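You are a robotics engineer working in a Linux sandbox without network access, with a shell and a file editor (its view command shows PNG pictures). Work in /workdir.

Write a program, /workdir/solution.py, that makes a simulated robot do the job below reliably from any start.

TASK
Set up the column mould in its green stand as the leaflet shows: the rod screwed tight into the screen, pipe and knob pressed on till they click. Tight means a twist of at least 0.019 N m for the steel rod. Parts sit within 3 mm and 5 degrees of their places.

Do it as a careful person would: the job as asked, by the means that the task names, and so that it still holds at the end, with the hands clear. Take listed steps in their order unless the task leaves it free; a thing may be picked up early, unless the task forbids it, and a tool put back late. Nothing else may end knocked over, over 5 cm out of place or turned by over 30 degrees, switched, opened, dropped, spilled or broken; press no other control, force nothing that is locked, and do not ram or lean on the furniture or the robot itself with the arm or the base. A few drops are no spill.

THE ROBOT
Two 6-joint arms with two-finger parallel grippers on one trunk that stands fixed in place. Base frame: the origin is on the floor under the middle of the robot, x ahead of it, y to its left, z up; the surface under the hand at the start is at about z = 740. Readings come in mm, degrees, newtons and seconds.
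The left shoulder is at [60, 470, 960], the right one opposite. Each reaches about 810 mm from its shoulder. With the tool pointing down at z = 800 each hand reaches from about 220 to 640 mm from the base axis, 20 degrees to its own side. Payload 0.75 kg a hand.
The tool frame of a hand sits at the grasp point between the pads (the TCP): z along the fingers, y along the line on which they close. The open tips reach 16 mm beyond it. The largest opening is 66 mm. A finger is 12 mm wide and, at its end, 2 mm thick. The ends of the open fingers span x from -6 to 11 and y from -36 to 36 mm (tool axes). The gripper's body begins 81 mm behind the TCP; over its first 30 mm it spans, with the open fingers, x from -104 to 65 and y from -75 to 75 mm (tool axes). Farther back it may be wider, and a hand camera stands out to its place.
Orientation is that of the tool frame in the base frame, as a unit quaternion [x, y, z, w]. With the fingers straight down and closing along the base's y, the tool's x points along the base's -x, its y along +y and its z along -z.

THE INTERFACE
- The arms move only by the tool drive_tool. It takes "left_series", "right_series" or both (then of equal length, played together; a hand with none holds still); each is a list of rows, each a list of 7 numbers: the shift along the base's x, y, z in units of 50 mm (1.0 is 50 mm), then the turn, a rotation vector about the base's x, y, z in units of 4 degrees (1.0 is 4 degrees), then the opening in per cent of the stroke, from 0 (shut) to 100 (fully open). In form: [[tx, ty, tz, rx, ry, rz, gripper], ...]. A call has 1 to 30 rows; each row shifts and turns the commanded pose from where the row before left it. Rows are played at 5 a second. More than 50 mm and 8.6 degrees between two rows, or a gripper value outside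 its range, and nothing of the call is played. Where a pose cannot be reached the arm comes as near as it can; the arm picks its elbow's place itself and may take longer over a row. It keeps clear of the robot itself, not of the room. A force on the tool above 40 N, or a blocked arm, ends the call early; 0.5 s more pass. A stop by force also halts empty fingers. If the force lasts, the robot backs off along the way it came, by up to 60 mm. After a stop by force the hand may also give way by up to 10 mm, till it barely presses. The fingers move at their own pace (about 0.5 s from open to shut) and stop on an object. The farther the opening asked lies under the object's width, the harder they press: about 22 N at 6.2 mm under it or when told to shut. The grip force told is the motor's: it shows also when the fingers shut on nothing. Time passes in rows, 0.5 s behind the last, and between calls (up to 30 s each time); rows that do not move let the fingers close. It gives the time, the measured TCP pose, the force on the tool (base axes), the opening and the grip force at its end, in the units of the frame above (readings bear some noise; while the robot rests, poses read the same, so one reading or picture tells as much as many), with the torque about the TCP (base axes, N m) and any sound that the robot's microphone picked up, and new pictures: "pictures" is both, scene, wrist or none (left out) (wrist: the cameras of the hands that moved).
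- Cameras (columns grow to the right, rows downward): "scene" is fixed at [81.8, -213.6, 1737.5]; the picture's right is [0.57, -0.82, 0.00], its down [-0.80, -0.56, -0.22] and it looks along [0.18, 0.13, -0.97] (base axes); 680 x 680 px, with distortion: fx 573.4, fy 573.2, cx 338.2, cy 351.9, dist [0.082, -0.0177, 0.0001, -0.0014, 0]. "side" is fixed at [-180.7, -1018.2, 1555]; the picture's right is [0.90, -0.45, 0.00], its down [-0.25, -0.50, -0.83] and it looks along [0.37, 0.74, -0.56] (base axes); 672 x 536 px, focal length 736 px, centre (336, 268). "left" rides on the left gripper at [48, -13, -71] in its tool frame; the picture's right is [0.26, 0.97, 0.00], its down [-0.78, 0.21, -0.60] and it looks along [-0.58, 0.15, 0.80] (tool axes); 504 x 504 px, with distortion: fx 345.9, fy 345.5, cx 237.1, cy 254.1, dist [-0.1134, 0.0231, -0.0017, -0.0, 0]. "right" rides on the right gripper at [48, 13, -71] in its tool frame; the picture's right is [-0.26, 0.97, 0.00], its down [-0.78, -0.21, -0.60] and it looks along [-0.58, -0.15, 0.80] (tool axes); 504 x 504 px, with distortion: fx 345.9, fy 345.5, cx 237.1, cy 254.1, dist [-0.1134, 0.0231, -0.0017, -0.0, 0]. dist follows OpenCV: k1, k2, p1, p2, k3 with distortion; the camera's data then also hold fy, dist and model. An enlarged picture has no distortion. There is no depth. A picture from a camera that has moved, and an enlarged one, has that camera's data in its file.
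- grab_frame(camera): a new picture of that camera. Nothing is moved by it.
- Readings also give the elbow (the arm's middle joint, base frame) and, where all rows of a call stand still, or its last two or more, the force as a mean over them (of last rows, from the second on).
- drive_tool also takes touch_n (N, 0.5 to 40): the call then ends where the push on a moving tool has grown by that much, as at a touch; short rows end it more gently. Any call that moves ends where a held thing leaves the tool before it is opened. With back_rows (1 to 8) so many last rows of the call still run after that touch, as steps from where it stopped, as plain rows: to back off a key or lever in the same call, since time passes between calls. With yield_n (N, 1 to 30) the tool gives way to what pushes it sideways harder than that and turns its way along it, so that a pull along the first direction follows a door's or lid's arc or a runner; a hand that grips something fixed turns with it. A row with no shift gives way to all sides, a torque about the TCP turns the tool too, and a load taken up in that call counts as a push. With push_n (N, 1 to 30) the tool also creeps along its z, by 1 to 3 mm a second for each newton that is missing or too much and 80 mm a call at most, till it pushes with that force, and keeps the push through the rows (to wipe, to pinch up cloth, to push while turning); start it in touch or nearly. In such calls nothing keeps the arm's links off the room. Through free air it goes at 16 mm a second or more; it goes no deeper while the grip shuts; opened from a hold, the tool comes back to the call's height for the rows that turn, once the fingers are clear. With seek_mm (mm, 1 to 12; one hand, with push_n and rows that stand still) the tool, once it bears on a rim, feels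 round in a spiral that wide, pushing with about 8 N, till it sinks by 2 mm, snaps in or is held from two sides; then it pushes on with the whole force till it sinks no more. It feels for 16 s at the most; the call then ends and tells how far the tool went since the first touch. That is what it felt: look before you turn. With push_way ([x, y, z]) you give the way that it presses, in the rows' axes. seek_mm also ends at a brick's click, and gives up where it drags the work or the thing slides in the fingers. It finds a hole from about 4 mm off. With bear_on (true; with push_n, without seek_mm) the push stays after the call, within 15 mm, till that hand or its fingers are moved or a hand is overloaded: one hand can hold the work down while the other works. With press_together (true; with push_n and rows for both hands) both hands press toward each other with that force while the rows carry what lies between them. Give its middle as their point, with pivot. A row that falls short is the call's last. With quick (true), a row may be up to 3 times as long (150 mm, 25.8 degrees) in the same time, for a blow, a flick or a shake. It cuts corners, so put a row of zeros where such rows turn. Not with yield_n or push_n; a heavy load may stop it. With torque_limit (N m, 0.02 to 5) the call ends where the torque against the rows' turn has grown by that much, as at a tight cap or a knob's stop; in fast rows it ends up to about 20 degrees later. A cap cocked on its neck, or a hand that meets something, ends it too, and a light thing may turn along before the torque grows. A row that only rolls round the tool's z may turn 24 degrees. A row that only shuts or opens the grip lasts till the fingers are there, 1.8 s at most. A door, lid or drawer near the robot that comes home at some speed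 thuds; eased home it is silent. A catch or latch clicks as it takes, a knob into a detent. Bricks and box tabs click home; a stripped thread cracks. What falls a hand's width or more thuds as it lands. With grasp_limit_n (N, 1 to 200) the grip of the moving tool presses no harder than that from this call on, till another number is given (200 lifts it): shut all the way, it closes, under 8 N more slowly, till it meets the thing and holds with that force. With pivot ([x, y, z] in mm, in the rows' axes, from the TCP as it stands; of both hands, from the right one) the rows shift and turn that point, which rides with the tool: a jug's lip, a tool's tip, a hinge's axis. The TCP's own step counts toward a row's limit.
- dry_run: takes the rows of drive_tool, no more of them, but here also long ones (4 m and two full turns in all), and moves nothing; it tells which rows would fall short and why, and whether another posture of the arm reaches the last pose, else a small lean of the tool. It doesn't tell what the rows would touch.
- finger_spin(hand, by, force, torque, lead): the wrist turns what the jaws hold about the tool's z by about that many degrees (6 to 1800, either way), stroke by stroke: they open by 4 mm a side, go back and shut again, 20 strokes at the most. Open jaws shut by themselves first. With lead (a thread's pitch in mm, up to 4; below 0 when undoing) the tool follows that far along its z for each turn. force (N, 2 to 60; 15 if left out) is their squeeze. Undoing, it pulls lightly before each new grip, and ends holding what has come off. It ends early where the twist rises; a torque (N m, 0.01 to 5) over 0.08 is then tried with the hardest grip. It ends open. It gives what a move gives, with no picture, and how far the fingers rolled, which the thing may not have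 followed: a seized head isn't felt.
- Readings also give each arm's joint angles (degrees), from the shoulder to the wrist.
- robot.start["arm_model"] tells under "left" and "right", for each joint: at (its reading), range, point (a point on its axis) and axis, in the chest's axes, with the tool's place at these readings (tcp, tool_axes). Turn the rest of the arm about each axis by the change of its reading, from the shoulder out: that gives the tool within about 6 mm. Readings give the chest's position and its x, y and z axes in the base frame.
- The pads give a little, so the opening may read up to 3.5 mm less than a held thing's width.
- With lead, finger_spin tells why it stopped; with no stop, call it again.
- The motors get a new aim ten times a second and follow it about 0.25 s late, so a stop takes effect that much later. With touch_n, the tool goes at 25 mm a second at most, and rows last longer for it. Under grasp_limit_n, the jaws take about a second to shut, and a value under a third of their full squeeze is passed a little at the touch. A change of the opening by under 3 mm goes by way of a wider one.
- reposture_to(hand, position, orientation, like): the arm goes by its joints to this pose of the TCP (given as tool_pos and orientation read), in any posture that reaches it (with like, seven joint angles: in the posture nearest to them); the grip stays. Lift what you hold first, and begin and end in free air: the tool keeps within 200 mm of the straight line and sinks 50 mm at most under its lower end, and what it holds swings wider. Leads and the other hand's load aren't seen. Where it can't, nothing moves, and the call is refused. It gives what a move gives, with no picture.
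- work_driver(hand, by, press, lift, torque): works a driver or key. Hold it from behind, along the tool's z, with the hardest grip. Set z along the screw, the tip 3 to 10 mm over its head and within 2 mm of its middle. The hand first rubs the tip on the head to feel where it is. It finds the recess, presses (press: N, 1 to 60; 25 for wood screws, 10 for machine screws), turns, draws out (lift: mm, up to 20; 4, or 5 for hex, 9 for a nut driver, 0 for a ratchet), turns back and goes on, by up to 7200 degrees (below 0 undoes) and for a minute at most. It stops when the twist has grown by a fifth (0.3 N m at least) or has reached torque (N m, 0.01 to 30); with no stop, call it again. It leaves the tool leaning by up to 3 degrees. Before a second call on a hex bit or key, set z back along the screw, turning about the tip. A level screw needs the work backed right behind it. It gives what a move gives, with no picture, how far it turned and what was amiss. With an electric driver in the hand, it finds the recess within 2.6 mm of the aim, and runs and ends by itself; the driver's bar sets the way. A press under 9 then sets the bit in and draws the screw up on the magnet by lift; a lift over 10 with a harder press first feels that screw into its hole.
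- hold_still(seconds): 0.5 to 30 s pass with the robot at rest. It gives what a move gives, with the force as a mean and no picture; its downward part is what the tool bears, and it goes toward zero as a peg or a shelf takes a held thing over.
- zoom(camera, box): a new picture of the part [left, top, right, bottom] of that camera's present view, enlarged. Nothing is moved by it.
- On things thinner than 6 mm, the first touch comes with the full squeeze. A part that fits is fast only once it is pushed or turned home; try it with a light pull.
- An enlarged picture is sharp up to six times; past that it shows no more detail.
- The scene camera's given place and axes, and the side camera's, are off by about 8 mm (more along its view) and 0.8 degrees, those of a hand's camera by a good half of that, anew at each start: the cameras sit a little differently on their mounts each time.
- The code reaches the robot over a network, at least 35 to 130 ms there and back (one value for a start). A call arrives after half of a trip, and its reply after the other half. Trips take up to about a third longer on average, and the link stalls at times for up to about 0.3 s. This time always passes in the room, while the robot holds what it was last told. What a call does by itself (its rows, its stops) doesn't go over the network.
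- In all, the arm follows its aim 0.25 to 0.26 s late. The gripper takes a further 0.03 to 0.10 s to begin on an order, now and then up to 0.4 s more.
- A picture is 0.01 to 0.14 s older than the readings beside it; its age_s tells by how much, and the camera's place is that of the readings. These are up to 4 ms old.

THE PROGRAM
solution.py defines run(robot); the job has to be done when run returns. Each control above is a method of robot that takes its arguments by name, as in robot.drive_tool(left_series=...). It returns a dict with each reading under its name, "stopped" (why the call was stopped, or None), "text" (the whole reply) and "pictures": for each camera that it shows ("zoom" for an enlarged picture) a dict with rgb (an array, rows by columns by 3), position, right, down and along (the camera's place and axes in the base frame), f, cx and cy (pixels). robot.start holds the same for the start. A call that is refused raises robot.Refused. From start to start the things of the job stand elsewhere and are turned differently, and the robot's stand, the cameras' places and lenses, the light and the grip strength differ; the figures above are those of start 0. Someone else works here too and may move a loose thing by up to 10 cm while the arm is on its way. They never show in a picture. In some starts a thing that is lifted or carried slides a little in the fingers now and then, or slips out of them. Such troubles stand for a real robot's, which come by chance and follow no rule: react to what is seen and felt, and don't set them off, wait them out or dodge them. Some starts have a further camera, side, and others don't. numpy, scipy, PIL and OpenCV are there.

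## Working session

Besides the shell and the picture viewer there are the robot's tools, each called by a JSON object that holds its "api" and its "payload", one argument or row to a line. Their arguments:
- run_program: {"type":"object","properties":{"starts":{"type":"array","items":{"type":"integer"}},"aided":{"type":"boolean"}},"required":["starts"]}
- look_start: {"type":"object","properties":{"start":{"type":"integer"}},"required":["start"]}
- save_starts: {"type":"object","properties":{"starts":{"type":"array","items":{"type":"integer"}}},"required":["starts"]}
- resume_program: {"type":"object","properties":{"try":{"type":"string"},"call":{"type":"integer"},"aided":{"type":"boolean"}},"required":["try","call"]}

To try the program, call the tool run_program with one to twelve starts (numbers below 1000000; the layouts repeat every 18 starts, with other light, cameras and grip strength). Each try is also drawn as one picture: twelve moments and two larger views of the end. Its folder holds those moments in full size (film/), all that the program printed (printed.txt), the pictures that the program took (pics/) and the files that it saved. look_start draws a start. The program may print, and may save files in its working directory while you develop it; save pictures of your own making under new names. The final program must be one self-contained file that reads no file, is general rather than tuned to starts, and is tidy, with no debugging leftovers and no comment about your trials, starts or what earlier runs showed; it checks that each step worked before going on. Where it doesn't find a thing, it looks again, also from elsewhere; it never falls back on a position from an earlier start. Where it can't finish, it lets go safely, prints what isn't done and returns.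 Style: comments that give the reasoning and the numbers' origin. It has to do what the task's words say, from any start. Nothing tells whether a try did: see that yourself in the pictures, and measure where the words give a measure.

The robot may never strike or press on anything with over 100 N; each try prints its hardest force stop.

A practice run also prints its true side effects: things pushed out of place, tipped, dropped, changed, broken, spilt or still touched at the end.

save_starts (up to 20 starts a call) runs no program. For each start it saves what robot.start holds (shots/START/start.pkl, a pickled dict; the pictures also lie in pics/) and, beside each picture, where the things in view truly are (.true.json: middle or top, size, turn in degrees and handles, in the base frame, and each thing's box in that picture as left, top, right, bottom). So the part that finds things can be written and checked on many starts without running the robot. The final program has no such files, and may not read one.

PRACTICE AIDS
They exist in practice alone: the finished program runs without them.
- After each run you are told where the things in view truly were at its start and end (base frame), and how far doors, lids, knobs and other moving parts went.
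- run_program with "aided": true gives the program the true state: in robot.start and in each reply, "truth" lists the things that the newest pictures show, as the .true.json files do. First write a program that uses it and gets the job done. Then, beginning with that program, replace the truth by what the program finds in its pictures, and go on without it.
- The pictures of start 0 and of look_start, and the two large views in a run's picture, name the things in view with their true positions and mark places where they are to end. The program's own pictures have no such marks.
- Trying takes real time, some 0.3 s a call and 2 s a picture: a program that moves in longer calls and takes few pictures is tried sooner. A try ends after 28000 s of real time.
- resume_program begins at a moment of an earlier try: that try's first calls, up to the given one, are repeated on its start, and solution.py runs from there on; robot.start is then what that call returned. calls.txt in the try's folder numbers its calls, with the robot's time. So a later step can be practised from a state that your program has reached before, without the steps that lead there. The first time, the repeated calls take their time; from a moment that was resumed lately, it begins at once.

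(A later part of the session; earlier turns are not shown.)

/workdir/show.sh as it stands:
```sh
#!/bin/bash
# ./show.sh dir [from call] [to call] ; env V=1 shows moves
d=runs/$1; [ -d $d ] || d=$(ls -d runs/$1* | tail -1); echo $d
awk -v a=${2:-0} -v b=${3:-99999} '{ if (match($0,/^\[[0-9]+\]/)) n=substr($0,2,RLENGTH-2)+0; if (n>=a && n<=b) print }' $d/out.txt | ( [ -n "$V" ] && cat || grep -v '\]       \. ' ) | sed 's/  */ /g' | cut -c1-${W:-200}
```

```bash
cd /workdir && V=1 W=170 ./show.sh 043_start2 485 510 | grep -v "move left" | head -36; V=1 W=170 ./show.sh 043_start2 124 142 | grep -v "load\|skew"
```

```text
runs/043_start2
[485] fit pipe [ 340.7 -322.9 978.7] tilt [0.2 0. ] q 0.97 n 168 moved [-0.1 -0.1 0.1] | pipe [340.0, -325.0] z974.0 t2 y121.0
[485] load pipe pinch [ 0.3 0. -0.1] h 93.2 axis [-29.9 0. ] w 51.0
[485] fit mould to rod [423.9 -87. 752.4] tilt [-1.1 -1.3] q 0.96 n 81 moved [10.6 14.9 12.4] | stand [401.0, -92.0] z740.0 t0 y2.0
[486] fit mould to rod [423.2 -87. 750.8] tilt [-1.2 -1.4] q 0.92 n 110 moved [-0.7 -0.1 -1.6] | stand [401.0, -92.0] z740.0 t0 y2.0
[486] skew right [-3.8 -2.3 0. ]
[487] . move right [ 411.2 -96.7 1079.3] err [-2.5 0.7 -4.3] 0.7 F [-10.9 -11.5 -10. ]
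[488] . move right [ 413.2 -95.5 1076.3] err [-0.5 1.9 2.7] 0.2 F [2. 2.3 5.6]
[489] . n pipe miss [ 1.7 -0.3] h 212.2 push -2.7 F [2.6 3.1 4.9] w 51.0 | pipe [419.0, -93.0] z954.0 t1 y121.0
[490] . n pipe miss [-0.4 -0.3] h 193.8 push -0.9 F [2.8 2.3 6.7] w 50.8 | pipe [408.0, -105.0] z931.0 t22 y125.0
[491] . n pipe miss [-0.1 0.3] h 176.5 push -1.0 F [2.8 2.4 6.4] w 50.8 | pipe [407.0, -104.0] z913.0 t22 y126.0
[492] . n pipe miss [-0.1 1.2] h 158.5 push -1.6 F [1.8 1.9 5. ] w 50.8 | pipe [407.0, -103.0] z895.0 t22 y126.0
[493] . n pipe miss [-1.7 0.4] h 138.1 push -0.3 F [1.5 2.1 6.4] w 50.8 | pipe [405.0, -104.0] z875.0 t22 y126.0
[494] . n pipe miss [-0.3 0.7] h 121.5 push 0.0 F [2. 2.9 7.1] w 50.8 | pipe [406.0, -103.0] z859.0 t22 y126.0
[495] . n pipe miss [0.5 1.8] h 106.0 push -0.2 F [1.9 4.1 7.1] w 50.8 | pipe [407.0, -102.0] z843.0 t20 y126.0
[496] . n pipe miss [0.1 0.3] h 87.1 push -0.1 F [1.1 2.6 6.4] w 50.8 | pipe [407.0, -102.0] z824.0 t19 y126.0
[497] . n pipe miss [0.2 0.3] h 68.8 push -0.6 F [1.4 3.9 6. ] w 50.8 | pipe [406.0, -101.0] z806.0 t19 y126.0
[498] . n pipe miss [0.8 0.3] h 59.6 push -1.4 F [3. 3.9 5.3] w 50.7 | pipe [407.0, -101.0] z797.0 t19 y126.0
[498] feed pipe to 60: 59.6 n 10 miss [0.8 0.3] push -1.4 | pipe [407.0, -101.0] z797.0 t19 y126.0
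[499] . n pipe miss [0.5 0.1] h 55.0 push -0.3 F [2.2 4.9 6.6] w 50.7 | pipe [406.0, -101.0] z792.0 t18 y126.0
[500] . n pipe miss [0.8 0.3] h 49.5 push -1.2 F [2.7 4.7 5.5] w 50.7 | pipe [406.0, -101.0] z787.0 t18 y127.0
[501] . n pipe miss [0.4 0.1] h 48.5 push -0.6 F [1.5 1.1 5.3] w 50.7 | pipe [406.0, -101.0] z786.0 t18 y127.0
[502] . n pipe miss [ 0.4 -0. ] h 48.2 push -0.8 F [-0.2 2. 4.9] w 50.7 | pipe [406.0, -101.0] z785.0 t18 y127.0
[502] feed pipe to 48: 48.2 n 4 miss [ 0.4 -0. ] push -0.8 | pipe [406.0, -101.0] z785.0 t18 y127.0
[503] fit pipe [411.8 -95. 797.1] tilt [ 2.4 -1.2] q 0.44 n 197 moved [-4.5 0.1 5.5] | pipe [406.0, -101.0] z785.0 t18 y127.0
[503] fit pipe [ 395.6 -118.2 797.2] tilt [12.8 13.9] q 0.96 n 146 moved [-7.4 -9.1 3.7] | pipe [406.0, -101.0] z785.0 t18 y127.0
[503] load pipe pinch [ 0.3 0. -0.4] h 92.6 axis [-49.5 0.5] w 50.7
[508] fit mould to rod [402.9 -88.3 739.4] tilt [ 0.1 -0.1] q 0.87 n 114 moved [-13. 6.8 -0.6] | stand [401.0, -92.0] z740.0 t0 y2.0
[509] fit mould to rod [402.7 -87.9 738.6] tilt [ 0.1 -0.1] q 0.89 n 134 moved [-0.2 0.3 -0.8] | stand [401.0, -92.0] z740.0 t0 y2.0
[509] skew left [-0.4 -0.4 0. ]
[510] fit pipe [ 397.5 -111.6 790.5] tilt [10.9 14. ] q 0.83 n 196 moved [14.9 -0.1 -2.3] | pipe [406.0, -101.0] z783.0 t18 y126.0
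[510] fit mould to rod [402.8 -88.2 738.6] tilt [-0.1 -0. ] q 0.84 n 143 moved [-0.2 0.2 -0.5] | stand [401.0, -92.0] z740.0 t0 y2.0
[510] watch off (array([ -5.4, -23.3, 0.2]), np.float64(51.949892361353776)) moved [-16.5 0.2 1.7] | pipe [406.0, -101.0] z783.0 t18 y126.0; cup [401.0, -92.0] z754.0 t0 
[510] takes pipe False off [ -5.4 -23.3] h 51.9<inf tilt 18.1
runs/043_start2
[124] . move left [498.4 195. 920.2] err [-3. -2.4 -6.9] 0.8 F [-12.2 8.3 1.4]
[125] . move left [582.4 67.9 923.2] err [-2.3 -3.4 -3.9] 0.5 F [-14. 9. 1.1]
[126] . move left [580.4 66.4 809. ] err [-4.3 -4.9 1.9] 1.4 F [-0.5 1.8 4.4]
[127] fit cup [649.7 36.3 736.7] tilt [ 1.5 -1.3] q 0.91 n 126 moved [16.9 -8.7 -3.3] | cup [648.0, 33.0] z740.0 t0 y3.0
[128] fit cup [649.3 36.5 737.3] tilt [ 0.9 -1. ] q 0.76 n 186 moved [-0.5 0.2 0.6] | cup [648.0, 33.0] z740.0 t0 y3.0
[129] . move left [659.8 58.6 803.9] err [14.6 19.4 -0.3] 6.8 F [-20.6 16.1 5.6]
[130] fit cup [650.4 36. 738. ] tilt [-0. -0.1] q 0.96 n 114 moved [ 0. 0.7 -0.9] | cup [648.0, 33.0] z740.0 t0 y3.0
[131] . move left [645.9 41.9 787.2] err [ 0.7 2.1 -1.2] 0.5 F [-22.5 15.9 6.5]
[132] . n cup miss [-0.8 -0.8] h 37.4 push -0.6 F [-22.3 17.6 5.4] w 65.9 | cup [648.0, 33.0] z740.0 t0 y3.0
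[133] . n cup miss [-1.7 -1.2] h 31.9 push 0.7 F [-22.9 14.3 7.2] w 65.9 | cup [648.0, 33.0] z740.0 t0 y3.0
[134] . n cup miss [ 1. -1.] h 30.1 push 0.4 F [-22.8 14.6 6.9] w 65.9 | cup [648.0, 33.0] z740.0 t0 y3.0
[135] . n cup miss [ 1.6 -1.4] h 29.1 push -0.4 F [-1.2 -0.5 3.5] w 65.9 | cup [648.0, 33.0] z740.0 t0 y3.0
[136] . b cup miss [0.6 0.3] h 23.5 push 0.3 F [ 3.8 -3.4 3.9] w 65.9 | cup [648.0, 33.0] z740.0 t0 y3.0
[137] . n cup miss [-1.2 2. ] h 14.8 push 0.0 F [-22.9 15.7 7.2] w 65.9 | cup [648.0, 33.0] z740.0 t0 y3.0
[137] feed cup to 18: 14.8 n 6 miss [-1.2 2. ] push 0.0 | cup [648.0, 33.0] z740.0 t0 y3.0
[138] . n miss [650.8 37. ] h 763.0 push -0.1 F [-23.2 16.7 7.1] w 65.9 | 
[139] grip left 0 -> 57.5
[140] . move left [645.5 40.5 777. ] err [ -0.7 0.1 -11. ] 0.6 F [ 24.8 -15.6 -10.2]
[141] fit cup [651. 36.6 752.2] tilt [ 0.7 -0.7] q 0.85 n 130 moved [1.5 0.3 0.3] | cup [649.0, 34.0] z754.0 t1 y3.0
[141] viewpoint [0. 0. 0.] yaw 45 doubt 0.12
[142] . move left [540.1 -23.3 854.2] err [ 4.2 0.5 -2.8] 1.3 F [ 15.7 -17.7 -7.8]
```

```bash
cd /workdir && ls && wc -l src/* && cat build.sh sum.sh show.sh && cat src/a_head.py src/c_arm.py
```

```text
__pycache__
build.sh
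exp
old
pics
pics.sh
runs
shots
show.sh
solution.py
src
start0
sum.sh
tmp
tools
  135 src/a_head.py
  246 src/b_vision.py
  347 src/c_arm.py
   92 src/d_find.py
  314 src/e_work.py
  390 src/f_job.py
 1524 total
#!/bin/bash
# usage: ./build.sh ["python lines"] ; env RESUME=runs/x/stateN.txt
cat src/[a-z]_*.py | sed 's/^    while steps and job.failures/    del steps[:DEV["done"]]\n&/' > solution.py
cat tools/dev.py >> solution.py
[ -n "$RESUME" ] && echo "DEV['resume'] = $(cat $RESUME)" >> solution.py && grep -o "'calls': [0-9]*" $RESUME
echo "$1" >> solution.py
python3 -m py_compile solution.py
#!/bin/bash
for d in runs/$1_*; do echo "== $d: $(grep -c Done: $d/out.txt) done"; grep -E "Trouble|!!|Not done|Error|\['run'" $d/out.txt | sed "s/drive_tool stopped=None//; s/approached as far as the arm can//; s/'run', //; s/'<lambda>', //; s/  */ /g" | cut -c1-190; done
#!/bin/bash
# ./show.sh dir [from call] [to call] ; env V=1 shows moves
d=runs/$1; [ -d $d ] || d=$(ls -d runs/$1* | tail -1); echo $d
awk -v a=${2:-0} -v b=${3:-99999} '{ if (match($0,/^\[[0-9]+\]/)) n=substr($0,2,RLENGTH-2)+0; if (n>=a && n<=b) print }' $d/out.txt | ( [ -n "$V" ] && cat || grep -v '\]       \. ' ) | sed 's/  */ /g' | cut -c1-${W:-200}
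"""Sets up the column mould in its stand, in the order of the leaflet."""
import re
from dataclasses import dataclass

import cv2
import numpy as np
from scipy.spatial.transform import Rotation

TABLE = 740.0
UP = np.array([0.0, 0.0, 1.0])

# Every part is a solid of revolution. These are the half sections as (radius, height over the
# foot) in mm, counter-clockwise, measured on enlarged pictures of the kit.
SECTIONS = {
    "stand": [[(0, 0), (69.3, 0), (70, 0.7), (70, 6.8), (69.4, 8), (68, 9.1), (40, 15), (36, 23.6),
               (35.2, 24), (31.5, 24), (30, 22.5), (30, 14), (0, 14)]],
    "cup": [[(0, 0), (28.3, 0), (29.3, 1), (29.3, 26), (27.5, 26), (26.3, 24.8), (26.3, 4), (0, 4)]],
    "screen": [[(0, 0), (22.25, 0), (22.25, 4), (7.9, 4), (7.9, 22), (3.4, 22), (3.4, 8), (0, 8)]],
    "rod": [[(0, 0), (2.1, 0), (3, 1.5), (3, 5), (4, 5), (4, 173.9), (2.9, 175), (0, 175)]],
    "pipe": [[(23, 0), (25, 0), (26, 1), (26, 109), (25, 110), (23, 110)]],
    "guide": [[(27.5, 0), (29.3, 0), (29.3, 19.9), (29, 20.6), (28.2, 20.9), (20.9, 20.9), (19.9, 19.9),
               (19.9, 10), (26.3, 10), (26.3, 1.2)],
              [(5.9, 10), (8.5, 10), (8.5, 12.9), (4.75, 12.9), (4.75, 11.2)]],
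    "collar": [[(16.5, 0), (19.6, 0), (19.6, 10), (29.5, 26.4), (29.5, 39.5), (26.9, 39.5), (26.9, 26.4),
                (16.5, 10)]],
    "knob": [[(0, 0), (11, 0), (11, 8), (14, 9), (14, 18.2), (13.5, 20.1), (12.1, 21.5), (10.2, 22), (0, 22)]],
    "holder": [[(4.55, 16), (18, 16), (16.2, 46.3), (15.6, 47.5), (14.5, 48), (4.55, 48)]],
}
SECTIONS = {name: [np.array(s, float) for s in loops] for name, loops in SECTIONS.items()}
# The leaflet's order, with the height of each part's foot in the finished mould.
SEATS = {"stand": 0, "cup": 14, "screen": 18, "rod": 35, "pipe": 18, "guide": 118, "collar": 131, "knob": 198}
ORDER = list(SEATS)
# The mould as far as it is built is a solid of revolution too. In finding it, cup, screen and rod
# only count as hiding other edges: their play would pass for a tilt.
STAGES = {"mould to " + last: [(name, loop + (0, SEATS[name])) for name in ORDER[:i + 1] for loop in SECTIONS[name]]
          for i, last in enumerate(ORDER)}
EDGED = SECTIONS | {stage: [loop for name, loop in loops if name not in ("cup", "screen", "rod")]
                    for stage, loops in STAGES.items()}
SECTIONS |= {stage: [loop for _, loop in loops] for stage, loops in STAGES.items()}
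RADIUS = {name: np.vstack(loops)[:, 0].max() for name, loops in SECTIONS.items()}
HEIGHT = {name: np.vstack(loops)[:, 1].max() for name, loops in SECTIONS.items()}


class Trouble(Exception):
    """A step did not work."""


# ---------------------------------------------------------------- geometry

def unit(v):
    v = np.asarray(v, float)
    return v / np.maximum(np.linalg.norm(v, axis=-1, keepdims=True), 1e-12)


def norm(v):
    return np.linalg.norm(v, axis=-1)


def turn(degrees):
    """Rotation matrix of a rotation vector."""
    return Rotation.from_rotvec(degrees, degrees=True).as_matrix()


def turn_of(matrix):
    return Rotation.from_matrix(matrix).as_rotvec(degrees=True)


def angle(a, b):
    return np.degrees(np.arctan2(norm(np.cross(a, b)), np.dot(a, b)))


def swing(a, b):
    """The least rotation that takes direction a to direction b."""
    return turn(unit(np.cross(a, b)) * angle(a, b))


def basis(axis):
    """Rows: two directions across the axis, then the axis."""
    u = unit(np.cross([0, 1, 0] if abs(axis[1]) < 0.9 else [1, 0, 0], axis))
    return np.array([u, np.cross(axis, u), axis])


def heading(v):
    return np.degrees(np.arctan2(v[1], v[0]))


def level(degrees):
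    return np.array([np.cos(np.radians(degrees)), np.sin(np.radians(degrees)), 0.0])


def downward(yaw, lean=0.0):
    """Tool axes with the fingers down, leaning so that they point toward the heading yaw."""
    return turn(UP * yaw) @ turn([0, -lean, 0]) @ np.diag([-1.0, 1.0, -1.0])


@dataclass(frozen=True, eq=False)
class Body:
    """A part with the middle of its foot and the direction of its axis."""
    name: str
    foot: np.ndarray
    axis: np.ndarray

    def at(self, height):
        return self.foot + height * self.axis

    def moved(self, shift, rotation=np.eye(3)):
        return Body(self.name, rotation @ self.foot + shift, rotation @ self.axis)

    def turned(self, degrees, point):
        rotation = turn(degrees)
        return self.moved(point - rotation @ point, rotation)

    def surface(self, margin=0.0):
        """Points on a cylinder round the part."""
        ring = np.array([level(a) for a in range(0, 360, 20)]) @ basis(self.axis) * (RADIUS[self.name] + margin)
        return np.vstack([ring + self.at(h) for h in np.linspace(0, HEIGHT[self.name], 4)])

    def motions(self, points, height):
        """How points of the part move for a mm of each shift, and a degree of each tilt about that height."""
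        axes = basis(self.axis)
        return [*axes, *(np.radians(np.cross(a, points - self.at(height))) for a in axes[:2])]

    def offset(self, point):
        """A point's vector from the axis, and its height over the foot."""
        height = (point - self.foot) @ self.axis
        return point - self.at(height), height

    def takes(self, body, below, aside, tilt):
        """Whether another body's foot is below that height, within so many mm and degrees of the axis."""
        off, height = self.offset(body.foot)
        return height < below and norm(off) < aside and angle(body.axis, self.axis) < tilt

    def seat(self, name):
        """A part as it is to sit in this mould."""
        return Body(name, self.at(SEATS[name]), self.axis)

# ---------------------------------------------------------------- the arms

# A hand camera's nominal place and axes in the right tool's frame (the left is its mirror image).
CAMERA_PLACE = np.array([48.05, 12.83, -70.83])
CAMERA_AXES = np.array([[-0.2562, 0.9666, 0.0004], [-0.7758, -0.2054, -0.5966], [-0.5766, -0.1531, 0.8026]])
# The three straight edges that outline a finger in that camera: (x, distance outward from the pad, z).
FINGER_EDGES = np.array([[(8.40, 3.42, 14), (17.51, 21.83, -30)],
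                         [(-0.5, 0, 16.42), (6.5, 0, 16.66)],
                         [(-2.74, 0.22, 14), (-21.96, 5.52, -40)]])
# A box round a finger, likewise: corners at the tip, then at the root.
FINGER_HULL = np.array([[(8, 0, 16.6), (8, 2.5, 16.6), (-2, 2.5, 16.6), (-2, 0, 16.6)],
                        [(23.7, 7.5, -60), (23.7, 34.4, -60), (-29, 34.4, -60), (-29, 7.5, -60)]])
# Balls (x, y, z, radius) round a finger, and round the rail, camera, camera housing and motor.
FINGER_BALLS = np.array([(3, 3, 8, 8), (2, 10, -20, 17), (0, 17, -55, 26.0)])
HAND_BALLS = np.array([(0, 50, -108, 30), (0, -50, -108, 30), (48, 13, -76, 20), (-76, 0, -108, 32),
                       (-35, 0, -112, 30), (0, 0, -112, 34), (0, 0, -150, 42.0)])
STROKE = 66.0
LINK, HAND = 303.0, 200.0  # upper arm or forearm, and wrist to TCP, from the arm model
JOINTS = [0, 1, 3, 4, 5, 6]  # the third of the seven readings is a dummy
SHOULDER = 1
# Measured by creeping each joint to and fro: how far (degrees) its aim must lead it before
# friction gives way, and its motor's torque (N m) for each degree of lead.
PLAY = np.array([0.13, 1.0, 0.22, 0.1, 0.14, 0.12])
STIFFNESS = np.array([4.0, 2.3, 10.0, 1.2, 2.8, 0.6])
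# What may be added (mm) to a small step's command to make up for friction.
ALLOWANCES = np.random.default_rng(0).normal(size=(20000, 3)) * np.linspace(0, 1, 20000)[:, None] * [3, 3, 5]


class Arm:
    """One arm with its camera.

    The hand truly lies some millimetres and degrees from where it is read. So whatever it works on
    is measured with its own camera, and its tilt is corrected by things that stand upright.
    """

    def __init__(self, robot, side, sounds):
        self.robot, self.side, self.sounds = robot, side, sounds
        start = robot.start
        model, chest = start["arm_model"][side], np.array(start["chest position"])
        self.zero = np.array(model["at"])[JOINTS]
        self.pivots = np.array(model["point"])[JOINTS] + chest
        self.hinges = unit(np.array(model["axis"])[JOINTS])
        self.zero_pos = np.array(model["tcp"]) + chest
        self.zero_rot = Rotation.from_matrix(np.transpose(model["tool_axes"])).as_matrix()
        self.shoulder = self.pivots[SHOULDER]
        self.aim = np.zeros(6)  # the commanded pose, as joint angles
        self.skew = np.eye(3)   # turns the tool's axes as read into the true ones
        self.read(start)
        self.rebase(self.q)
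        self.load = None        # the held part, in the tool frame
        self.grip = STROKE
        self.sign = 1 if side == "right" else -1
        mirror = np.diag([1, self.sign, 1])
        self.camera_place = mirror @ CAMERA_PLACE
        self.camera_axes = np.diag([self.sign, 1, 1]) @ Rotation.from_matrix(CAMERA_AXES).as_matrix() @ mirror

    def call(self, control, **arguments):
        reply = getattr(self.robot, control)(**arguments)
        self.sounds.extend(re.findall("snap|pop", "".join(re.findall("heard.*", reply["text"]))))
        return reply

    def read(self, reply):
        self.reply = reply
        self.pos = np.array(reply[self.side + "_tool_pos"], float)
        self.rot = self.skew @ Rotation.from_quat(reply[self.side + "_orientation"]).as_matrix()
        self.width = reply[self.side + "_width"]
        self.q = self.solve(self.pos, self.rot, np.array(reply[self.side + "_joint angles"])[JOINTS])
        # The force reading stands for the first three motors' torques (as if it acted at the wrist),
        # the torque reading for the last three. That tells how far each motor's aim leads its joint.
        jacobian = self.jacobian([0, 0, -HAND])
        self.lead = -np.r_[reply[self.side + "_ft_force"] @ np.degrees(jacobian[:3, :3]) / 1000,
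                           reply[self.side + "_torque"] @ self.skew.T @ jacobian[3:, 3:]] / STIFFNESS
        self.sag = self.aim - self.q - self.lead

    def rebase(self, aim):
        """Corrects the record of the commanded pose."""
        self.aim, self.sag = aim, self.sag + aim - self.aim

    def forward(self, q):
        """Tool position, axes and Jacobian (mm and degrees for each degree) at joint angles q."""
        rot, shift, hinges, pivots = np.eye(3), np.zeros(3), [], []
        for hinge, pivot, step in zip(self.hinges, self.pivots, turn(self.hinges * (q - self.zero)[:, None])):
            hinges.append(rot @ hinge)
            pivots.append(rot @ pivot + shift)
            shift = shift + rot @ (pivot - step @ pivot)
            rot = rot @ step
        pos = rot @ self.zero_pos + shift
        jacobian = np.c_[np.radians(np.cross(hinges, pos - np.array(pivots))), hinges @ self.skew.T].T
        return pos, self.skew @ rot @ self.zero_rot, jacobian

    def jacobian(self, point):
        """The present Jacobian of a point that rides with the tool."""
        jacobian = self.forward(self.q)[2]
        jacobian[:3] += np.radians(np.cross(jacobian[3:].T, self.rot @ point)).T
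        return jacobian

    def push(self):
        """The least force (N) with which the tool presses down: the shoulder's, less its friction."""
        return 1000 * (STIFFNESS * (self.lead - PLAY))[SHOULDER] / norm((self.pos - self.shoulder)[:2])

    def solve(self, pos, rot, q):
        for _ in range(30):
            p, r, jacobian = self.forward(q)
            error = np.r_[pos - p, turn_of(rot @ r.T)]
            if np.abs(error).max() < 0.005:
                break
            step = np.linalg.solve(jacobian.T @ jacobian + 1e-3 * np.eye(6), jacobian.T @ error)
            q = q + step * min(1, 15 / np.abs(step).max())
        return q

    def drive(self, aims, most_turn=8.4):
        """Plays a list of joint aims as rows; a leap is split so as to keep within a row's limits."""
        rows = []
        pos, rot, _ = self.forward(self.aim)
        for aim in aims:
            p, r, _ = self.forward(aim)
            shift, spin = p - pos, self.skew.T @ turn_of(r @ rot.T)
            count = int(max(norm(shift) / 48, norm(spin) / most_turn)) + 1
            row = [*(shift / 50 / count), *(spin / 4 / count), np.clip(100 * self.grip / STROKE, 0, 100)]
            rows += [[float(v) for v in row]] * count
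            pos, rot = p, r
        self.aim = aims[-1]
        for i in range(0, len(rows), 30):
            self.read(self.call("drive_tool", **{self.side + "_series": rows[i:i + 30]}))
            if self.reply["stopped"]:
                self.rebase(self.q)
                raise Trouble(self.reply["stopped"])
        if "out of reach" in self.reply["text"]:  # the commanded pose then stays where the arm got to
            self.rebase(self.q)

    def unwind(self):
        """Takes the present pose anew if the forearm has rolled over on the way past a straight wrist."""
        if abs(self.q[3]) > 90:
            like = [*self.reply[self.side + "_joint angles"][:4], 0, 90, 0]
            self.read(self.call("reposture_to", hand=self.side, position=self.reply[self.side + "_tool_pos"],
                                orientation=self.reply[self.side + "_orientation"], like=like))
            self.rebase(self.q)

    def follow(self, poses, pace=25.0):
        """Goes straight from pose to pose at pace mm a row, each joint's aim leading it by its play."""
        q, lead, aims = self.q, self.lead, []
        for (start, start_rot), (pos, rot) in zip([(self.pos, self.rot)] + poses, poses):
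            shift, spin = pos - start, turn_of(rot @ start_rot.T)
            count = int(max(norm(shift) / pace, norm(spin) / 7)) + 1
            for share in np.arange(1, count + 1) / count:
                last, q = q, self.solve(start + share * shift, turn(share * spin) @ start_rot, q)
                lead = np.clip(lead + 4 * PLAY * (q - last), -PLAY, PLAY)
                aims.append(q + self.sag + lead)
        self.drive(aims + aims[-1:])

    def move(self, pos, rot=None, pace=25.0):
        self.follow([(pos, self.rot if rot is None else rot)], pace)

    def links(self, pos, rot):
        """Where elbow and wrist are at a tool pose."""
        wrist = pos - HAND * rot[:, 2]
        way, span = unit(wrist - self.shoulder), norm(wrist - self.shoulder)
        rise = np.sqrt(max(LINK ** 2 - span ** 2 / 4, 0))
        return (self.shoulder + wrist) / 2 + rise * unit(UP - way * way[2]), wrist

    def strain(self, pos, rot):
        """0 for an easy pose, 1 for an awkward one.

        It soars toward a straight elbow or wrist, toward the robot's own deck, and toward the
        shoulder's stop, which keeps the upper arm 9 degrees above level.
        """
        elbow, wrist = self.links(pos, rot)
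        span, forearm = norm(wrist - self.shoulder), unit(wrist - elbow)
        bend = np.degrees(np.arcsin(-rot[:, 2] @ unit(UP - forearm * forearm[2])))
        beyond = np.maximum([span - 580, (200 - pos[0]) / 10, 5 * (angle(elbow - self.shoulder, UP) - 77)], 0)
        return max(span - 470, 0) ** 2 / 80 ** 2 + max(25 - bend, 0) ** 3 / 10 ** 3 + beyond.sum()

    def balls(self, pos, rot, width):
        """Balls (x, y, z, radius) that cover hand, forearm and load at a tool pose."""
        fingers = FINGER_BALLS + [0, width / 2, 0, 0]
        balls = [HAND_BALLS * [1, self.sign, 1, 1], fingers, fingers * [1, -1, 1, 1]]
        if self.load:
            radius, height = RADIUS[self.load.name], HEIGHT[self.load.name]
            balls += [[*self.load.at(h), radius] for h in np.arange(min(radius, height) * 0.7, height, 20)]
        balls = np.vstack(balls)
        balls[:, :3] = balls[:, :3] @ rot.T + pos
        return np.vstack([balls, np.c_[np.linspace(*self.links(pos, rot), 7), np.full(7, 45)]])

    def nudge(self, point, shift):
        """Shifts a point that rides with the tool a little, by the command that friction spoils least.

        The commanded axes stay as they are: they would follow late, and by jumps of half a degree.
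        """
        lead = np.clip(1.3 * self.lead, -PLAY, PLAY)  # a joint comes to rest a little within its play
        lead = lead + (shift + ALLOWANCES) @ np.linalg.inv(self.jacobian(np.zeros(3)))[:, :3].T
        error = (lead - np.clip(lead, -PLAY, PLAY)) @ self.jacobian(point)[:3].T - shift
        shift = shift + ALLOWANCES[np.argmin((error ** 2 + (0.2 * ALLOWANCES) ** 2) @ [1, 1, 0.25])]
        pos, rot, _ = self.forward(self.aim)
        self.drive([self.solve(p, rot, self.aim) for p in np.linspace(pos, pos + shift, 2 + int(norm(shift) / 6))[1:]])

    def pressing(self, point, force):
        """The lead of the joints' aims that presses a point of the tool down with a force (N)."""
        return np.r_[-force * np.degrees(self.jacobian(point)[2, :3]) / 1000 / STIFFNESS[:3], 0, 0, 0]

    def bear(self, point, force, shift=0.0):
        """Presses harder by that force (N); a shift takes back what the soft joints have let it drift."""
        step = self.pressing(point, force) + self.solve(self.pos + shift, self.rot, self.q) - self.q
        self.drive([self.aim + step / 2, self.aim + step])

    def relax(self):
        """Stops pressing and pulling."""
        self.move(self.pos)

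    def feed(self, point, line, height, force=3.0, step=3.0):
        """Lowers a point of the tool along a body's axis; gives its last height over that body's foot.

        It ends at the height asked, at a click, or pressing with that force (N). It goes down by
        step (mm) at a time, and by less while it is off the axis by over a third of that.
        """
        snaps, lag = self.sounds.count("snap"), 0.0
        miss, now = line.offset(self.pos + self.rot @ point)
        for _ in range(60):
            stalled = lag > 2.5
            if now < height + 0.5 or self.sounds.count("snap") > snaps or self.push() > force + (0 if stalled else 3):
                break
            if stalled:  # take up the play, then press harder by stages: 1.5 N is 2 mm in free air
                ahead = 0
                self.bear(point, max(-self.push(), min(0.5 * self.push(), force - self.push())) + 1.5, -0.6 * miss)
            else:
                ahead = min(step * np.clip((step / 3 / (norm(miss) + 1e-6)) ** 2, 0.2, 1), now - height)
                self.nudge(point, -ahead * line.axis - 0.9 * max(norm(miss) - 0.3, 0) * unit(miss))
            last, (miss, now) = now, line.offset(self.pos + self.rot @ point)
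            lag = np.clip(lag + 0.7 * ahead - max(last - now, 0), 0, 4)
        return now

    def screw(self, held, line, degrees, force):
        """Rolls a body (tool frame) clockwise about another's axis, pressing down. Gives the mean twist (N m)."""
        twists = []
        for _ in range(int(degrees / 39)):
            body = self.from_tool(held)
            foot = body.foot - 0.5 * line.offset(body.foot)[0]
            rot = turn(-39 * line.axis) @ turn(0.25 * turn_of(swing(body.axis, line.axis))) @ self.rot
            step = self.solve(foot - rot @ held.foot, rot, self.q) - self.q
            step += self.pressing(held.foot, 0.6 * (force - self.push()))
            self.drive(list(self.aim + np.linspace(0, step, 6)[1:]))
            twists.append(self.reply[self.side + "_torque"][2])
        return np.mean(twists)

    def stir(self, shift, radius):
        """Goes on by a shift, and round that place in a widening spiral."""
        path = [shift * min(i / 2, 1) + level(60 * i) * radius * min(i / 7, 1) for i in range(1, 15)] + [shift]
        self.follow([(self.pos + p, self.rot) for p in path], pace=2)

    def roll_to(self, degrees):
        """Turns the last joint alone, which may go by 24 degrees a row."""
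        aims = np.linspace(self.aim, np.r_[self.aim[:5], degrees], 2 + int(abs(degrees - self.aim[5]) / 20))
        self.drive([*aims[1:], aims[-1]], most_turn=24)

    def true_roll(self):
        """Makes the tool roll without wobble.

        The commanded pose is never told, and the record of it is a degree or so askew. In the tool's
        frame that error stays the same all the way round, while the sag averages out.
        """
        for way in (1, -1):
            errors = []
            for degrees in (-135, -45, 45, 135):
                self.roll_to(way * degrees)
                pos, rot, _ = self.forward(self.aim)
                errors.append(turn_of(rot.T @ self.rot))
            self.rebase(self.solve(pos, rot @ turn(np.mean(errors, 0)), self.aim))

    def set_grip(self, width):
        self.grip = width
        self.drive([self.aim] * 3)

    def to_tool(self, body):
        return body.moved(-self.rot.T @ self.pos, self.rot.T)

    def from_tool(self, body):
        return body.moved(self.pos, self.rot)

    def lean(self):
        """How far (degrees) the hand leans when its load is upright."""
        return np.degrees(np.arctan2(-self.load.axis[0], -self.load.axis[2]))

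    def holding(self, line, height, rot):
        """The pose, near the axes rot, at which the load stands at a height on a body's axis."""
        rot = swing(rot @ self.load.axis, line.axis) @ rot
        return line.at(height) - rot @ self.load.foot, rot

    def poise(self, line, height):
        """Brings the load there from above, which leaves the joints' friction as a feed needs it."""
        for rise in (10, 0):
            self.move(*self.holding(line, height + rise, self.rot), pace=12)

    def level_by(self, body):
        """Corrects the tool's tilt by a part that stands upright; gives that part anew."""
        seen, fix = self.to_tool(body), swing(body.axis, UP)
        if norm(turn_of(fix @ self.skew)) < 8:  # a hand is off by up to 6 degrees; beyond, the part leans
            self.skew, self.rot = fix @ self.skew, fix @ self.rot
        return self.from_tool(seen)

    def view(self, picture, pose=None):
        """A hand picture with its calibrated place at a tool pose, blind where the fingers are."""
        view, (pos, rot) = View(picture), pose or (self.pos, self.rot)
        view.pos, view.axes = pos + rot @ self.camera_place, self.camera_axes @ rot.T
        for side in (1, -1):
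            slices = (np.linspace(*FINGER_HULL, 8) + [0, self.width / 2, 0]) * [1, side, 1]
            pixels = np.clip(view.project(slices @ rot.T + pos), -2e4, 2e4).astype(np.int32)
            for i in range(7):
                cv2.fillConvexPoly(view.blind, cv2.convexHull(pixels[i:i + 2].reshape(-1, 2)), 1)
        view.blind = cv2.dilate(view.blind, np.ones((2 * int(view.f[0] / 85) + 1,) * 2, np.uint8))
        return view

    def look(self):
        self.picture = self.call("grab_frame", camera=self.side)["pictures"][self.side]
        return self.view(self.picture)

    def look_closely(self, *bodies):
        """An enlarged picture that frames these parts."""
        wide = self.view(self.picture)
        points = np.vstack([b.surface(margin=6) for b in bodies])
        pixels = np.clip(wide.project(points), 0, wide.size)
        half = np.clip(np.ptp(pixels, axis=0).max() / 2, wide.size[0] / 12, wide.size[0] / 2)
        middle = np.clip((pixels.min(0) + pixels.max(0)) / 2, half, wide.size - half)
        box = [int(v) for v in (*(middle - half), *(middle + half))]
        return self.view(self.call("zoom", camera=self.side, box=box)["pictures"]["zoom"])

    def calibrate(self):
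        """Finds how the camera sits on its mount from the outlines of the open fingers."""
        view = self.look()
        view.pos, view.axes, view.blind[:] = self.camera_place, self.camera_axes, 0
        lines = [(edge + [0, self.width / 2, 0]) * [1, side, 1] for edge in FINGER_EDGES for side in (1, -1)]
        points = np.vstack([np.linspace(a, b, 20) for a, b in lines])
        tangents = np.repeat([unit(b - a) for a, b in lines], 20, 0)
        seen = view.shows(view.project(points))
        view.pos = view.pos - view.likely_shifts(points[seen], tangents[seen], 11, 16, count=1)[0]
        twist = np.zeros(3)
        for reach in (10, 6, 3, 2, 2):
            seen = view.shows(view.project(points))
            motions = [*np.eye(3), *(np.radians(np.cross(a, points - view.pos)) for a in np.eye(3))]
            step, match = edge_step(view, points, tangents, seen, motions, reach,
                                    np.repeat([0.02, 0.7], 3), np.r_[0, 0, 0, -twist])
            twist += step[3:]
            view.pos, view.axes = view.pos - step[:3], view.axes @ turn(step[3:])
        if np.mean(match[seen] > 0.15) < 0.75:
            return False
        self.camera_place, self.camera_axes = view.pos, view.axes
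        return True
```

```bash
cd /workdir && cat src/e_work.py
```

```text
# ---------------------------------------------------------------- handling

PINCH = np.array([3.0, 0.0, 11.0])       # where the pads bear, in the tool frame
OVERVIEW = np.array([-22.0, 0.0, 90.0])  # likewise a point that the camera sees with room all round
FAR_VIEW = np.array([-87.0, 0.0, 240.0])  # and one that is far enough to leave the other hand room
# For each part: the height over its foot at which it is pinched, and its width there.
GRIPS = {"stand": (22.5, 8), "cup": (18, 58.6), "screen": (15, 14), "rod": (120, 8), "pipe": (95, 52),
         "guide": (11, 58.6), "collar": (32, 59), "knob": (14, 28)}
# How far the hand may lean: beyond 50 degrees its camera meets the table. At the mould the camera
# must also see where the part goes, and with the pipe the palm must pass by the rod.
ANY_LEAN = (0, 50)
LEANS = {"stand": ANY_LEAN, "cup": ANY_LEAN, "screen": (0, 30), "rod": (0, 15), "pipe": (30, 45),
         "guide": (0, 25), "collar": (0, 45), "knob": (0, 45)}
DETOUR = 12        # the cost, like those of strain and crowding, of first standing a part elsewhere
GOOD_MATCH = 0.62  # least share of a fitted outline that must lie on edges


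def opening(name):
    return min(STROKE, GRIPS[name][1] + 16)


def measure(view, guess, others=(), **freedom):
    body, share = fit(view, guess, others, **freedom)
    if share < GOOD_MATCH:
        raise Trouble(f"the {guess.name} is not seen where it should be")
    return body


def refine(view, guess, others=(), **freedom):
    """A part as a picture shows it, or as it was known if too little of it shows."""
    body, share = fit(view, guess, others, **freedom)
    return guess if share < GOOD_MATCH else body


class Bench:
    """Both arms, and a rough map of what stands on the table."""

    def __init__(self, robot):
        self.sounds = []         # each snap of a fit that takes, and each pop of one that lets go
        self.arms = Arm(robot, "left", self.sounds), Arm(robot, "right", self.sounds)
        self.things = {}
        self.built = ["stand"]
        self.bias = np.zeros(3)  # what the scene camera's places are off by
        self.room = None
        self.failures = 0        # of the present step

    # ---- the map

    def park(self, bearing=0):
        """Takes both hands to the sides, from where they hide nothing from the scene camera."""
        for arm in self.arms:
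            pos = arm.shoulder + 260 * level(arm.sign * bearing) + 80 * UP
            if norm(arm.pos - pos) > 30:
                self.travel(arm, pos, downward(arm.sign * bearing))
                arm.unwind()

    def survey(self, wanted):
        """Renews the map. If the wanted thing does not show, the hands move and look too."""
        wanted = "holder" if wanted == "rod" else wanted
        taken = self.built[1:] + [arm.load.name for arm in self.arms if arm.load]
        names = [name for name in ["holder", *ORDER] if name not in ["rod", *taken]]
        for bearing in (0, 45, -30):
            self.park(bearing)
            scene = Colours(View(self.arms[0].call("grab_frame", camera="scene")["pictures"]["scene"]), MIDDLE)
            seen = {name: body for name in names if (body := scene.find(name, AREA))}
            self.things |= {name: body.moved(self.bias) for name, body in seen.items()}
            self.room = scene.room(seen.values())
            for arm in self.arms:
                vacant = AREA[self.gaps(AREA, but=wanted) > 0]
                if wanted not in seen and (body := Colours(arm.look(), MIDDLE).find(wanted, vacant)):
                    self.things[wanted] = seen[wanted] = body
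            if "holder" in seen and "rod" not in taken:
                self.things["rod"] = Body("rod", self.things["holder"].at(16), UP)
            if wanted in seen:
                return
        raise Trouble(f"the {wanted} is not to be found")

    def gaps(self, places, but=None):
        """How far (mm) it is from places on the table to the nearest thing."""
        return np.min([np.full(places.shape[:-1], np.inf),
                       *(norm(places - b.foot) - FOOTPRINT[b.name][1] for b in self.things.values() if b.name != but)], 0)

    def mould(self):
        return Body("mould to " + self.built[-1], self.things["stand"].foot, UP)

    def obstacles(self, place=None, name=None):
        """Upright cylinders (x, y, radius, top), but for those at a place or of a name."""
        bodies = [*self.things.values(), *(self.mould().seat(part) for part in self.built[1:])]
        steps = {"stand": [(70, 12), (40, 24)], "holder": [(64, 16), (18, 48)]}
        return np.array([(0, 0, 0, 0)] + [
            (*body.foot[:2], radius, body.foot[2] + height)
            for body in bodies if body.name != name and (place is None or norm((body.foot - place)[:2]) > 25)
            for radius, height in steps.get(body.name, [(RADIUS[body.name], HEIGHT[body.name])])])

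    # ---- moving about

    def crowding(self, arm, pos, rot, width, obstacles):
        """0 where a pose leaves 35 mm of room, 1 at about 20 mm (the map's error), then soaring."""
        balls = arm.balls(pos, rot, width)[:, None]
        aside = norm(balls[..., :2] - obstacles[:, :2]) - obstacles[:, 2]
        gap = np.hypot(np.maximum(aside, 0), np.maximum(balls[..., 2] - obstacles[:, 3], 0)) - balls[..., 3]
        return (max(35 - gap.min(), 0) / 15) ** 4

    def rise(self, body):
        """How far a part must be lifted to be well clear of what it stands in or on."""
        tops = [top for x, y, _, top in self.obstacles(name=body.name) if norm(body.foot[:2] - (x, y)) <= 25]
        return max([TABLE, *tops]) + 28 - body.foot[2]

    def stance(self, arm, body, lean):
        """The cost and tool axes of the best yaw for pinching a part and rising with it."""
        radial, rise, obstacles, options = heading(body.foot - arm.shoulder), self.rise(body), self.obstacles(body.foot), []
        # After a failure the hand looks from another side. With the rod it must have room to turn.
        liked = (0, 30, -30)[self.failures % 3] + 45 * (body.name == "rod")
        for yaw in range(-105, 106, 15):
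            rot = downward(radial + yaw, lean)
            pos = body.at(GRIPS[body.name][0]) - rot @ PINCH
            cost = arm.strain(pos, rot) + 0.5 * arm.strain(pos + UP * rise, rot)
            cost += ((yaw - liked) / (50 if liked else 120)) ** 2 + (lean / 40) ** 2
            cost += self.crowding(arm, pos, rot, opening(body.name), obstacles)
            cost += self.crowding(arm, body.at(HEIGHT[body.name]) - rot @ OVERVIEW, rot, STROKE, obstacles)
            options.append((cost, rot))
        return min(options, key=lambda option: option[0])

    def plan(self, start, goal=None):
        """The cost, arm and first tool axes of the best way to carry a part to a goal, or just to take it."""
        options, (least, most) = [], LEANS[start.name] if goal else ANY_LEAN
        for arm in self.arms:
            for lean in range(least, most + 1, 5):
                cost, rot = self.stance(arm, start, lean)
                options.append((cost + (self.stance(arm, goal, lean)[0] if goal else cost), arm, rot))
        return min(options, key=lambda option: option[0])

    def travel(self, arm, pos, rot):
        """Goes to a pose in free air by the lowest and shortest way that is clear."""
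        def yaw(p, r):
            radial = heading(p - arm.shoulder)
            return radial + (heading(r[:, 1]) - 90 - radial + 180) % 360 - 180

        spin = UP * (yaw(pos, rot) - yaw(arm.pos, arm.rot))
        rest = turn_of(turn(-spin) @ rot @ arm.rot.T)
        shares = np.linspace(0, 1, 3 + int(max(norm(pos - arm.pos) / 30, norm(spin) / 20)))
        rots = [turn(s * spin) @ turn(s * rest) @ arm.rot for s in shares]
        side, obstacles, options = unit(np.cross(UP, pos - arm.pos)), self.obstacles(), []
        for top in min(pos[2], arm.pos[2]) + np.arange(0, 330, 40):
            for bulge in (0, 70, -70, 140, -140):
                path = []
                for s, r in zip(shares, rots):
                    p = arm.pos + s * (pos - arm.pos) + side * bulge * np.sin(np.pi * s)
                    p[2] = max(p[2], top)
                    wrist = p - HAND * r[:, 2] - arm.shoulder
                    p[:2] -= unit(wrist[:2]) * max(norm(wrist[:2]) - np.sqrt(max(590 ** 2 - wrist[2] ** 2, 0)), 0)
                    path.append((p, r))
                points = np.array([arm.pos, *(p for p, _ in path), pos])
                cost = norm(np.diff(points, axis=0)).sum() / 300
                cost += sum(self.crowding(arm, p, r, arm.width, obstacles) + 0.1 * arm.strain(p, r) for p, r in path)
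                options.append((cost, path))
        path = min(options, key=lambda option: option[0])[1]
        # The arm's sag changes with its reach, and is read anew after each leg.
        for end in range((len(path) - 1) % 6 + 1, len(path) + 1, 6):
            arm.follow(path[max(end - 6, 0):end], pace=32)
        arm.move(pos, rot)

    def viewpoint(self, arm, pos, rot, body):
        """The place near pos from which the camera best sees a body past fingers and load."""
        best, least, obstacles = pos, np.inf, self.obstacles(body.foot)
        for aside in (0, 50, -50, 100, -100):
            for back in (0, 25, -25, 50, -50, 85, 120, 160, 210):
                p = pos + back * unit(np.cross(UP, rot[:, 1])) + aside * rot[:, 1]
                cost = norm(p - pos) / 30 + self.crowding(arm, p, rot, arm.width, obstacles) + 0.3 * arm.strain(p, rot)
                if cost < least:
                    cost += doubt(arm.view(arm.picture, (p, rot)), body, [arm.load.moved(p, rot)])
                if cost < least:
                    best, least = p, cost
        return best

    # ---- looking with a hand

    def sight(self, arm, view, name, others=()):
        """Finds a thing anew round its place on the map, as someone may have moved it by 10 cm."""
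        place = self.things[name].foot
        near = grid(place - 130, place + 130, 4)
        guesses = [body for body, _ in Colours(view, near).spot(name, near)]
        if name == "stand":  # a load may hide its colour, but nothing else has its shape
            guesses = [self.mould().moved(body.foot - place) for body in [self.things[name], *guesses]]
        best, least = None, GOOD_MATCH
        for guess in guesses:
            body, share = fit(view, guess, others, slack=20, height=15)
            if share > least:
                best, least = body, share
            if share > 0.8:
                break
        if not best:
            raise Trouble(f"the {name} is not seen near its place")
        best = arm.level_by(refine(arm.look_closely(best), best, others, slack=3, tilt=2))
        self.things[name] = Body(name, np.r_[best.foot[:2], TABLE], UP)
        return best

    def overlook(self, arm, body, rot):
        """Takes the open hand to where it has a part in full view."""
        arm.grip = STROKE
        self.travel(arm, body.at(HEIGHT[body.name]) - rot @ OVERVIEW, rot)

    def check_load(self, arm, view=None, others=()):
        """Measures how the load lies in the fingers: it may have slid, or swung about the pinch. Gives it."""
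        held, best, least = arm.from_tool(arm.load), None, GOOD_MATCH
        if arm.width < GRIPS[held.name][1] - 6:
            raise Trouble(f"the {held.name} slipped out of the fingers")
        view = view or arm.look_closely(held)
        for degrees in (0, 12, -12):
            body, share = fit(view, held.turned(degrees * arm.rot[:, 1], arm.pos + arm.rot @ PINCH), others, slack=6)
            if share > least:
                best, least = body, share
            if share > 0.75:
                break
        if not best:
            raise Trouble(f"the {held.name} is not seen in the fingers")
        arm.load = arm.to_tool(best)
        return best

    # ---- taking and leaving

    def pinch(self, arm, body, jaws=PINCH):
        """Feeds the open fingers down round a part, and shuts them."""
        height, width = GRIPS[body.name]
        if arm.feed(jaws, body, height, step=5) > height + 4:
            raise Trouble(f"the fingers met something above the {body.name}")
        for _ in range(3):
            miss = body.offset(arm.pos + arm.rot @ jaws)[0]
            if norm(miss) > 1.3:
                arm.nudge(jaws, -0.8 * miss)
        arm.set_grip(0)
        if abs(arm.width + 1.5 - width) > 4.5:  # the pads give by up to 3.5 mm
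            raise Trouble(f"the fingers missed the {body.name}")

    def grasp(self, arm, body, rot, others=(), jaws=PINCH):
        """Comes down on a part that has been sighted, looks again and pinches it. Gives it as last seen."""
        arm.grip = opening(body.name)
        arm.move(body.at(HEIGHT[body.name] + 30) - rot @ jaws, rot, pace=15)
        body = measure(arm.look_closely(body), body, others, slack=8)
        rot = swing(UP, body.axis) @ rot
        arm.move(body.at(HEIGHT[body.name] + 15) - rot @ jaws, rot, pace=8)
        self.pinch(arm, body, jaws)
        return body

    def regrip(self, arm, body, others):
        """Pinches a part that stands between the open fingers or just under them. Gives it as seen."""
        body = measure(arm.look_closely(body), body, others, slack=6, height=3, tilt=1.5)
        arm.move(body.at(GRIPS[body.name][0] + 1) - arm.rot @ PINCH, pace=8)
        self.pinch(arm, body)
        return body

    def pick(self, arm, name, rot):
        self.overlook(arm, self.things[name], rot)
        if name == "rod":
            others = [self.sight(arm, arm.look(), "holder")]
            body = measure(arm.view(arm.picture), Body(name, others[0].at(16), UP), others, slack=8, height=5)
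        else:
            others, body = [], self.sight(arm, arm.look(), name)
        arm.load = arm.to_tool(self.grasp(arm, body, rot, others))
        del self.things[name]
        arm.move(arm.pos + UP * (50 if name == "rod" else 25), pace=8)
        self.check_load(arm)

    def release(self, arm, gap=18):
        arm.load = None
        arm.set_grip(min(STROKE, arm.width + gap))

    def carry_over(self, arm, name):
        """Brings the load over the stand or the holder, and gives that as the hand sees it."""
        base = self.mould() if name == "stand" else self.things[name]
        seat = base.seat(arm.load.name)
        pos, rot = arm.holding(seat, self.rise(seat), self.stance(arm, seat, arm.lean())[1])
        self.travel(arm, self.viewpoint(arm, pos, rot, base), rot)
        view = arm.look()
        return self.sight(arm, view, name, [self.check_load(arm, view)])

    def free_place(self, arm, name, dislike):
        """Where a hand can best stand a part, so that it can be brought to the mould from there."""
        places, room = (AREA + self.bias)[::6, ::6].reshape(-1, 3), self.room[::6, ::6].ravel()
        costs = (np.maximum(RADIUS[name] + 45 - room, 0) / 10) ** 2 + norm(places - arm.pos) / 200
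        costs += (np.maximum(RADIUS[name] + 120 - self.gaps(places), 0) / 55) ** 4 + dislike(places)
        costs += (np.maximum(norm((places - arm.shoulder)[:, :2]) - 450 - 3 * arm.lean(), 0) / 60) ** 2
        seat = self.mould().seat(name)
        best, least, ideal = None, np.inf, self.plan(seat, seat)[0] / 2
        for cost, place in sorted(zip(costs, places), key=lambda option: option[0]):
            spot = Body(name, place, UP)
            if cost < least:
                cost += self.stance(arm, spot, arm.lean())[0]
            if cost < least:
                cost += min(self.plan(spot, seat)[0] - ideal, DETOUR)
            if cost < least:
                best, least = spot, cost
        return best

    def put_down(self, arm, dislike=lambda places: 0):
        """Stands the load on a free place, or the rod in its holder."""
        name = arm.load.name
        if name == "rod":
            spot = Body(name, self.carry_over(arm, "holder").at(16), UP)
            arm.poise(spot, 45)
            arm.feed(arm.load.foot, spot, 20)
            arm.stir(UP * -10, 2.5)  # the shoulder above the thread catches on the hole's edge
        else:
            spot = self.free_place(arm, name, dislike)
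            self.travel(arm, *arm.holding(spot, 30, self.stance(arm, spot, arm.lean())[1]))
            self.check_load(arm)
            arm.poise(spot, 18)
        if arm.feed(arm.load.foot, spot, -30, force=1, step=6) > 20:
            raise Trouble(f"the {name} could not be put down")
        self.release(arm)
        self.things[name] = spot
        arm.move(arm.pos + UP * (HEIGHT[name] - GRIPS[name][0] + 35), pace=10)
```

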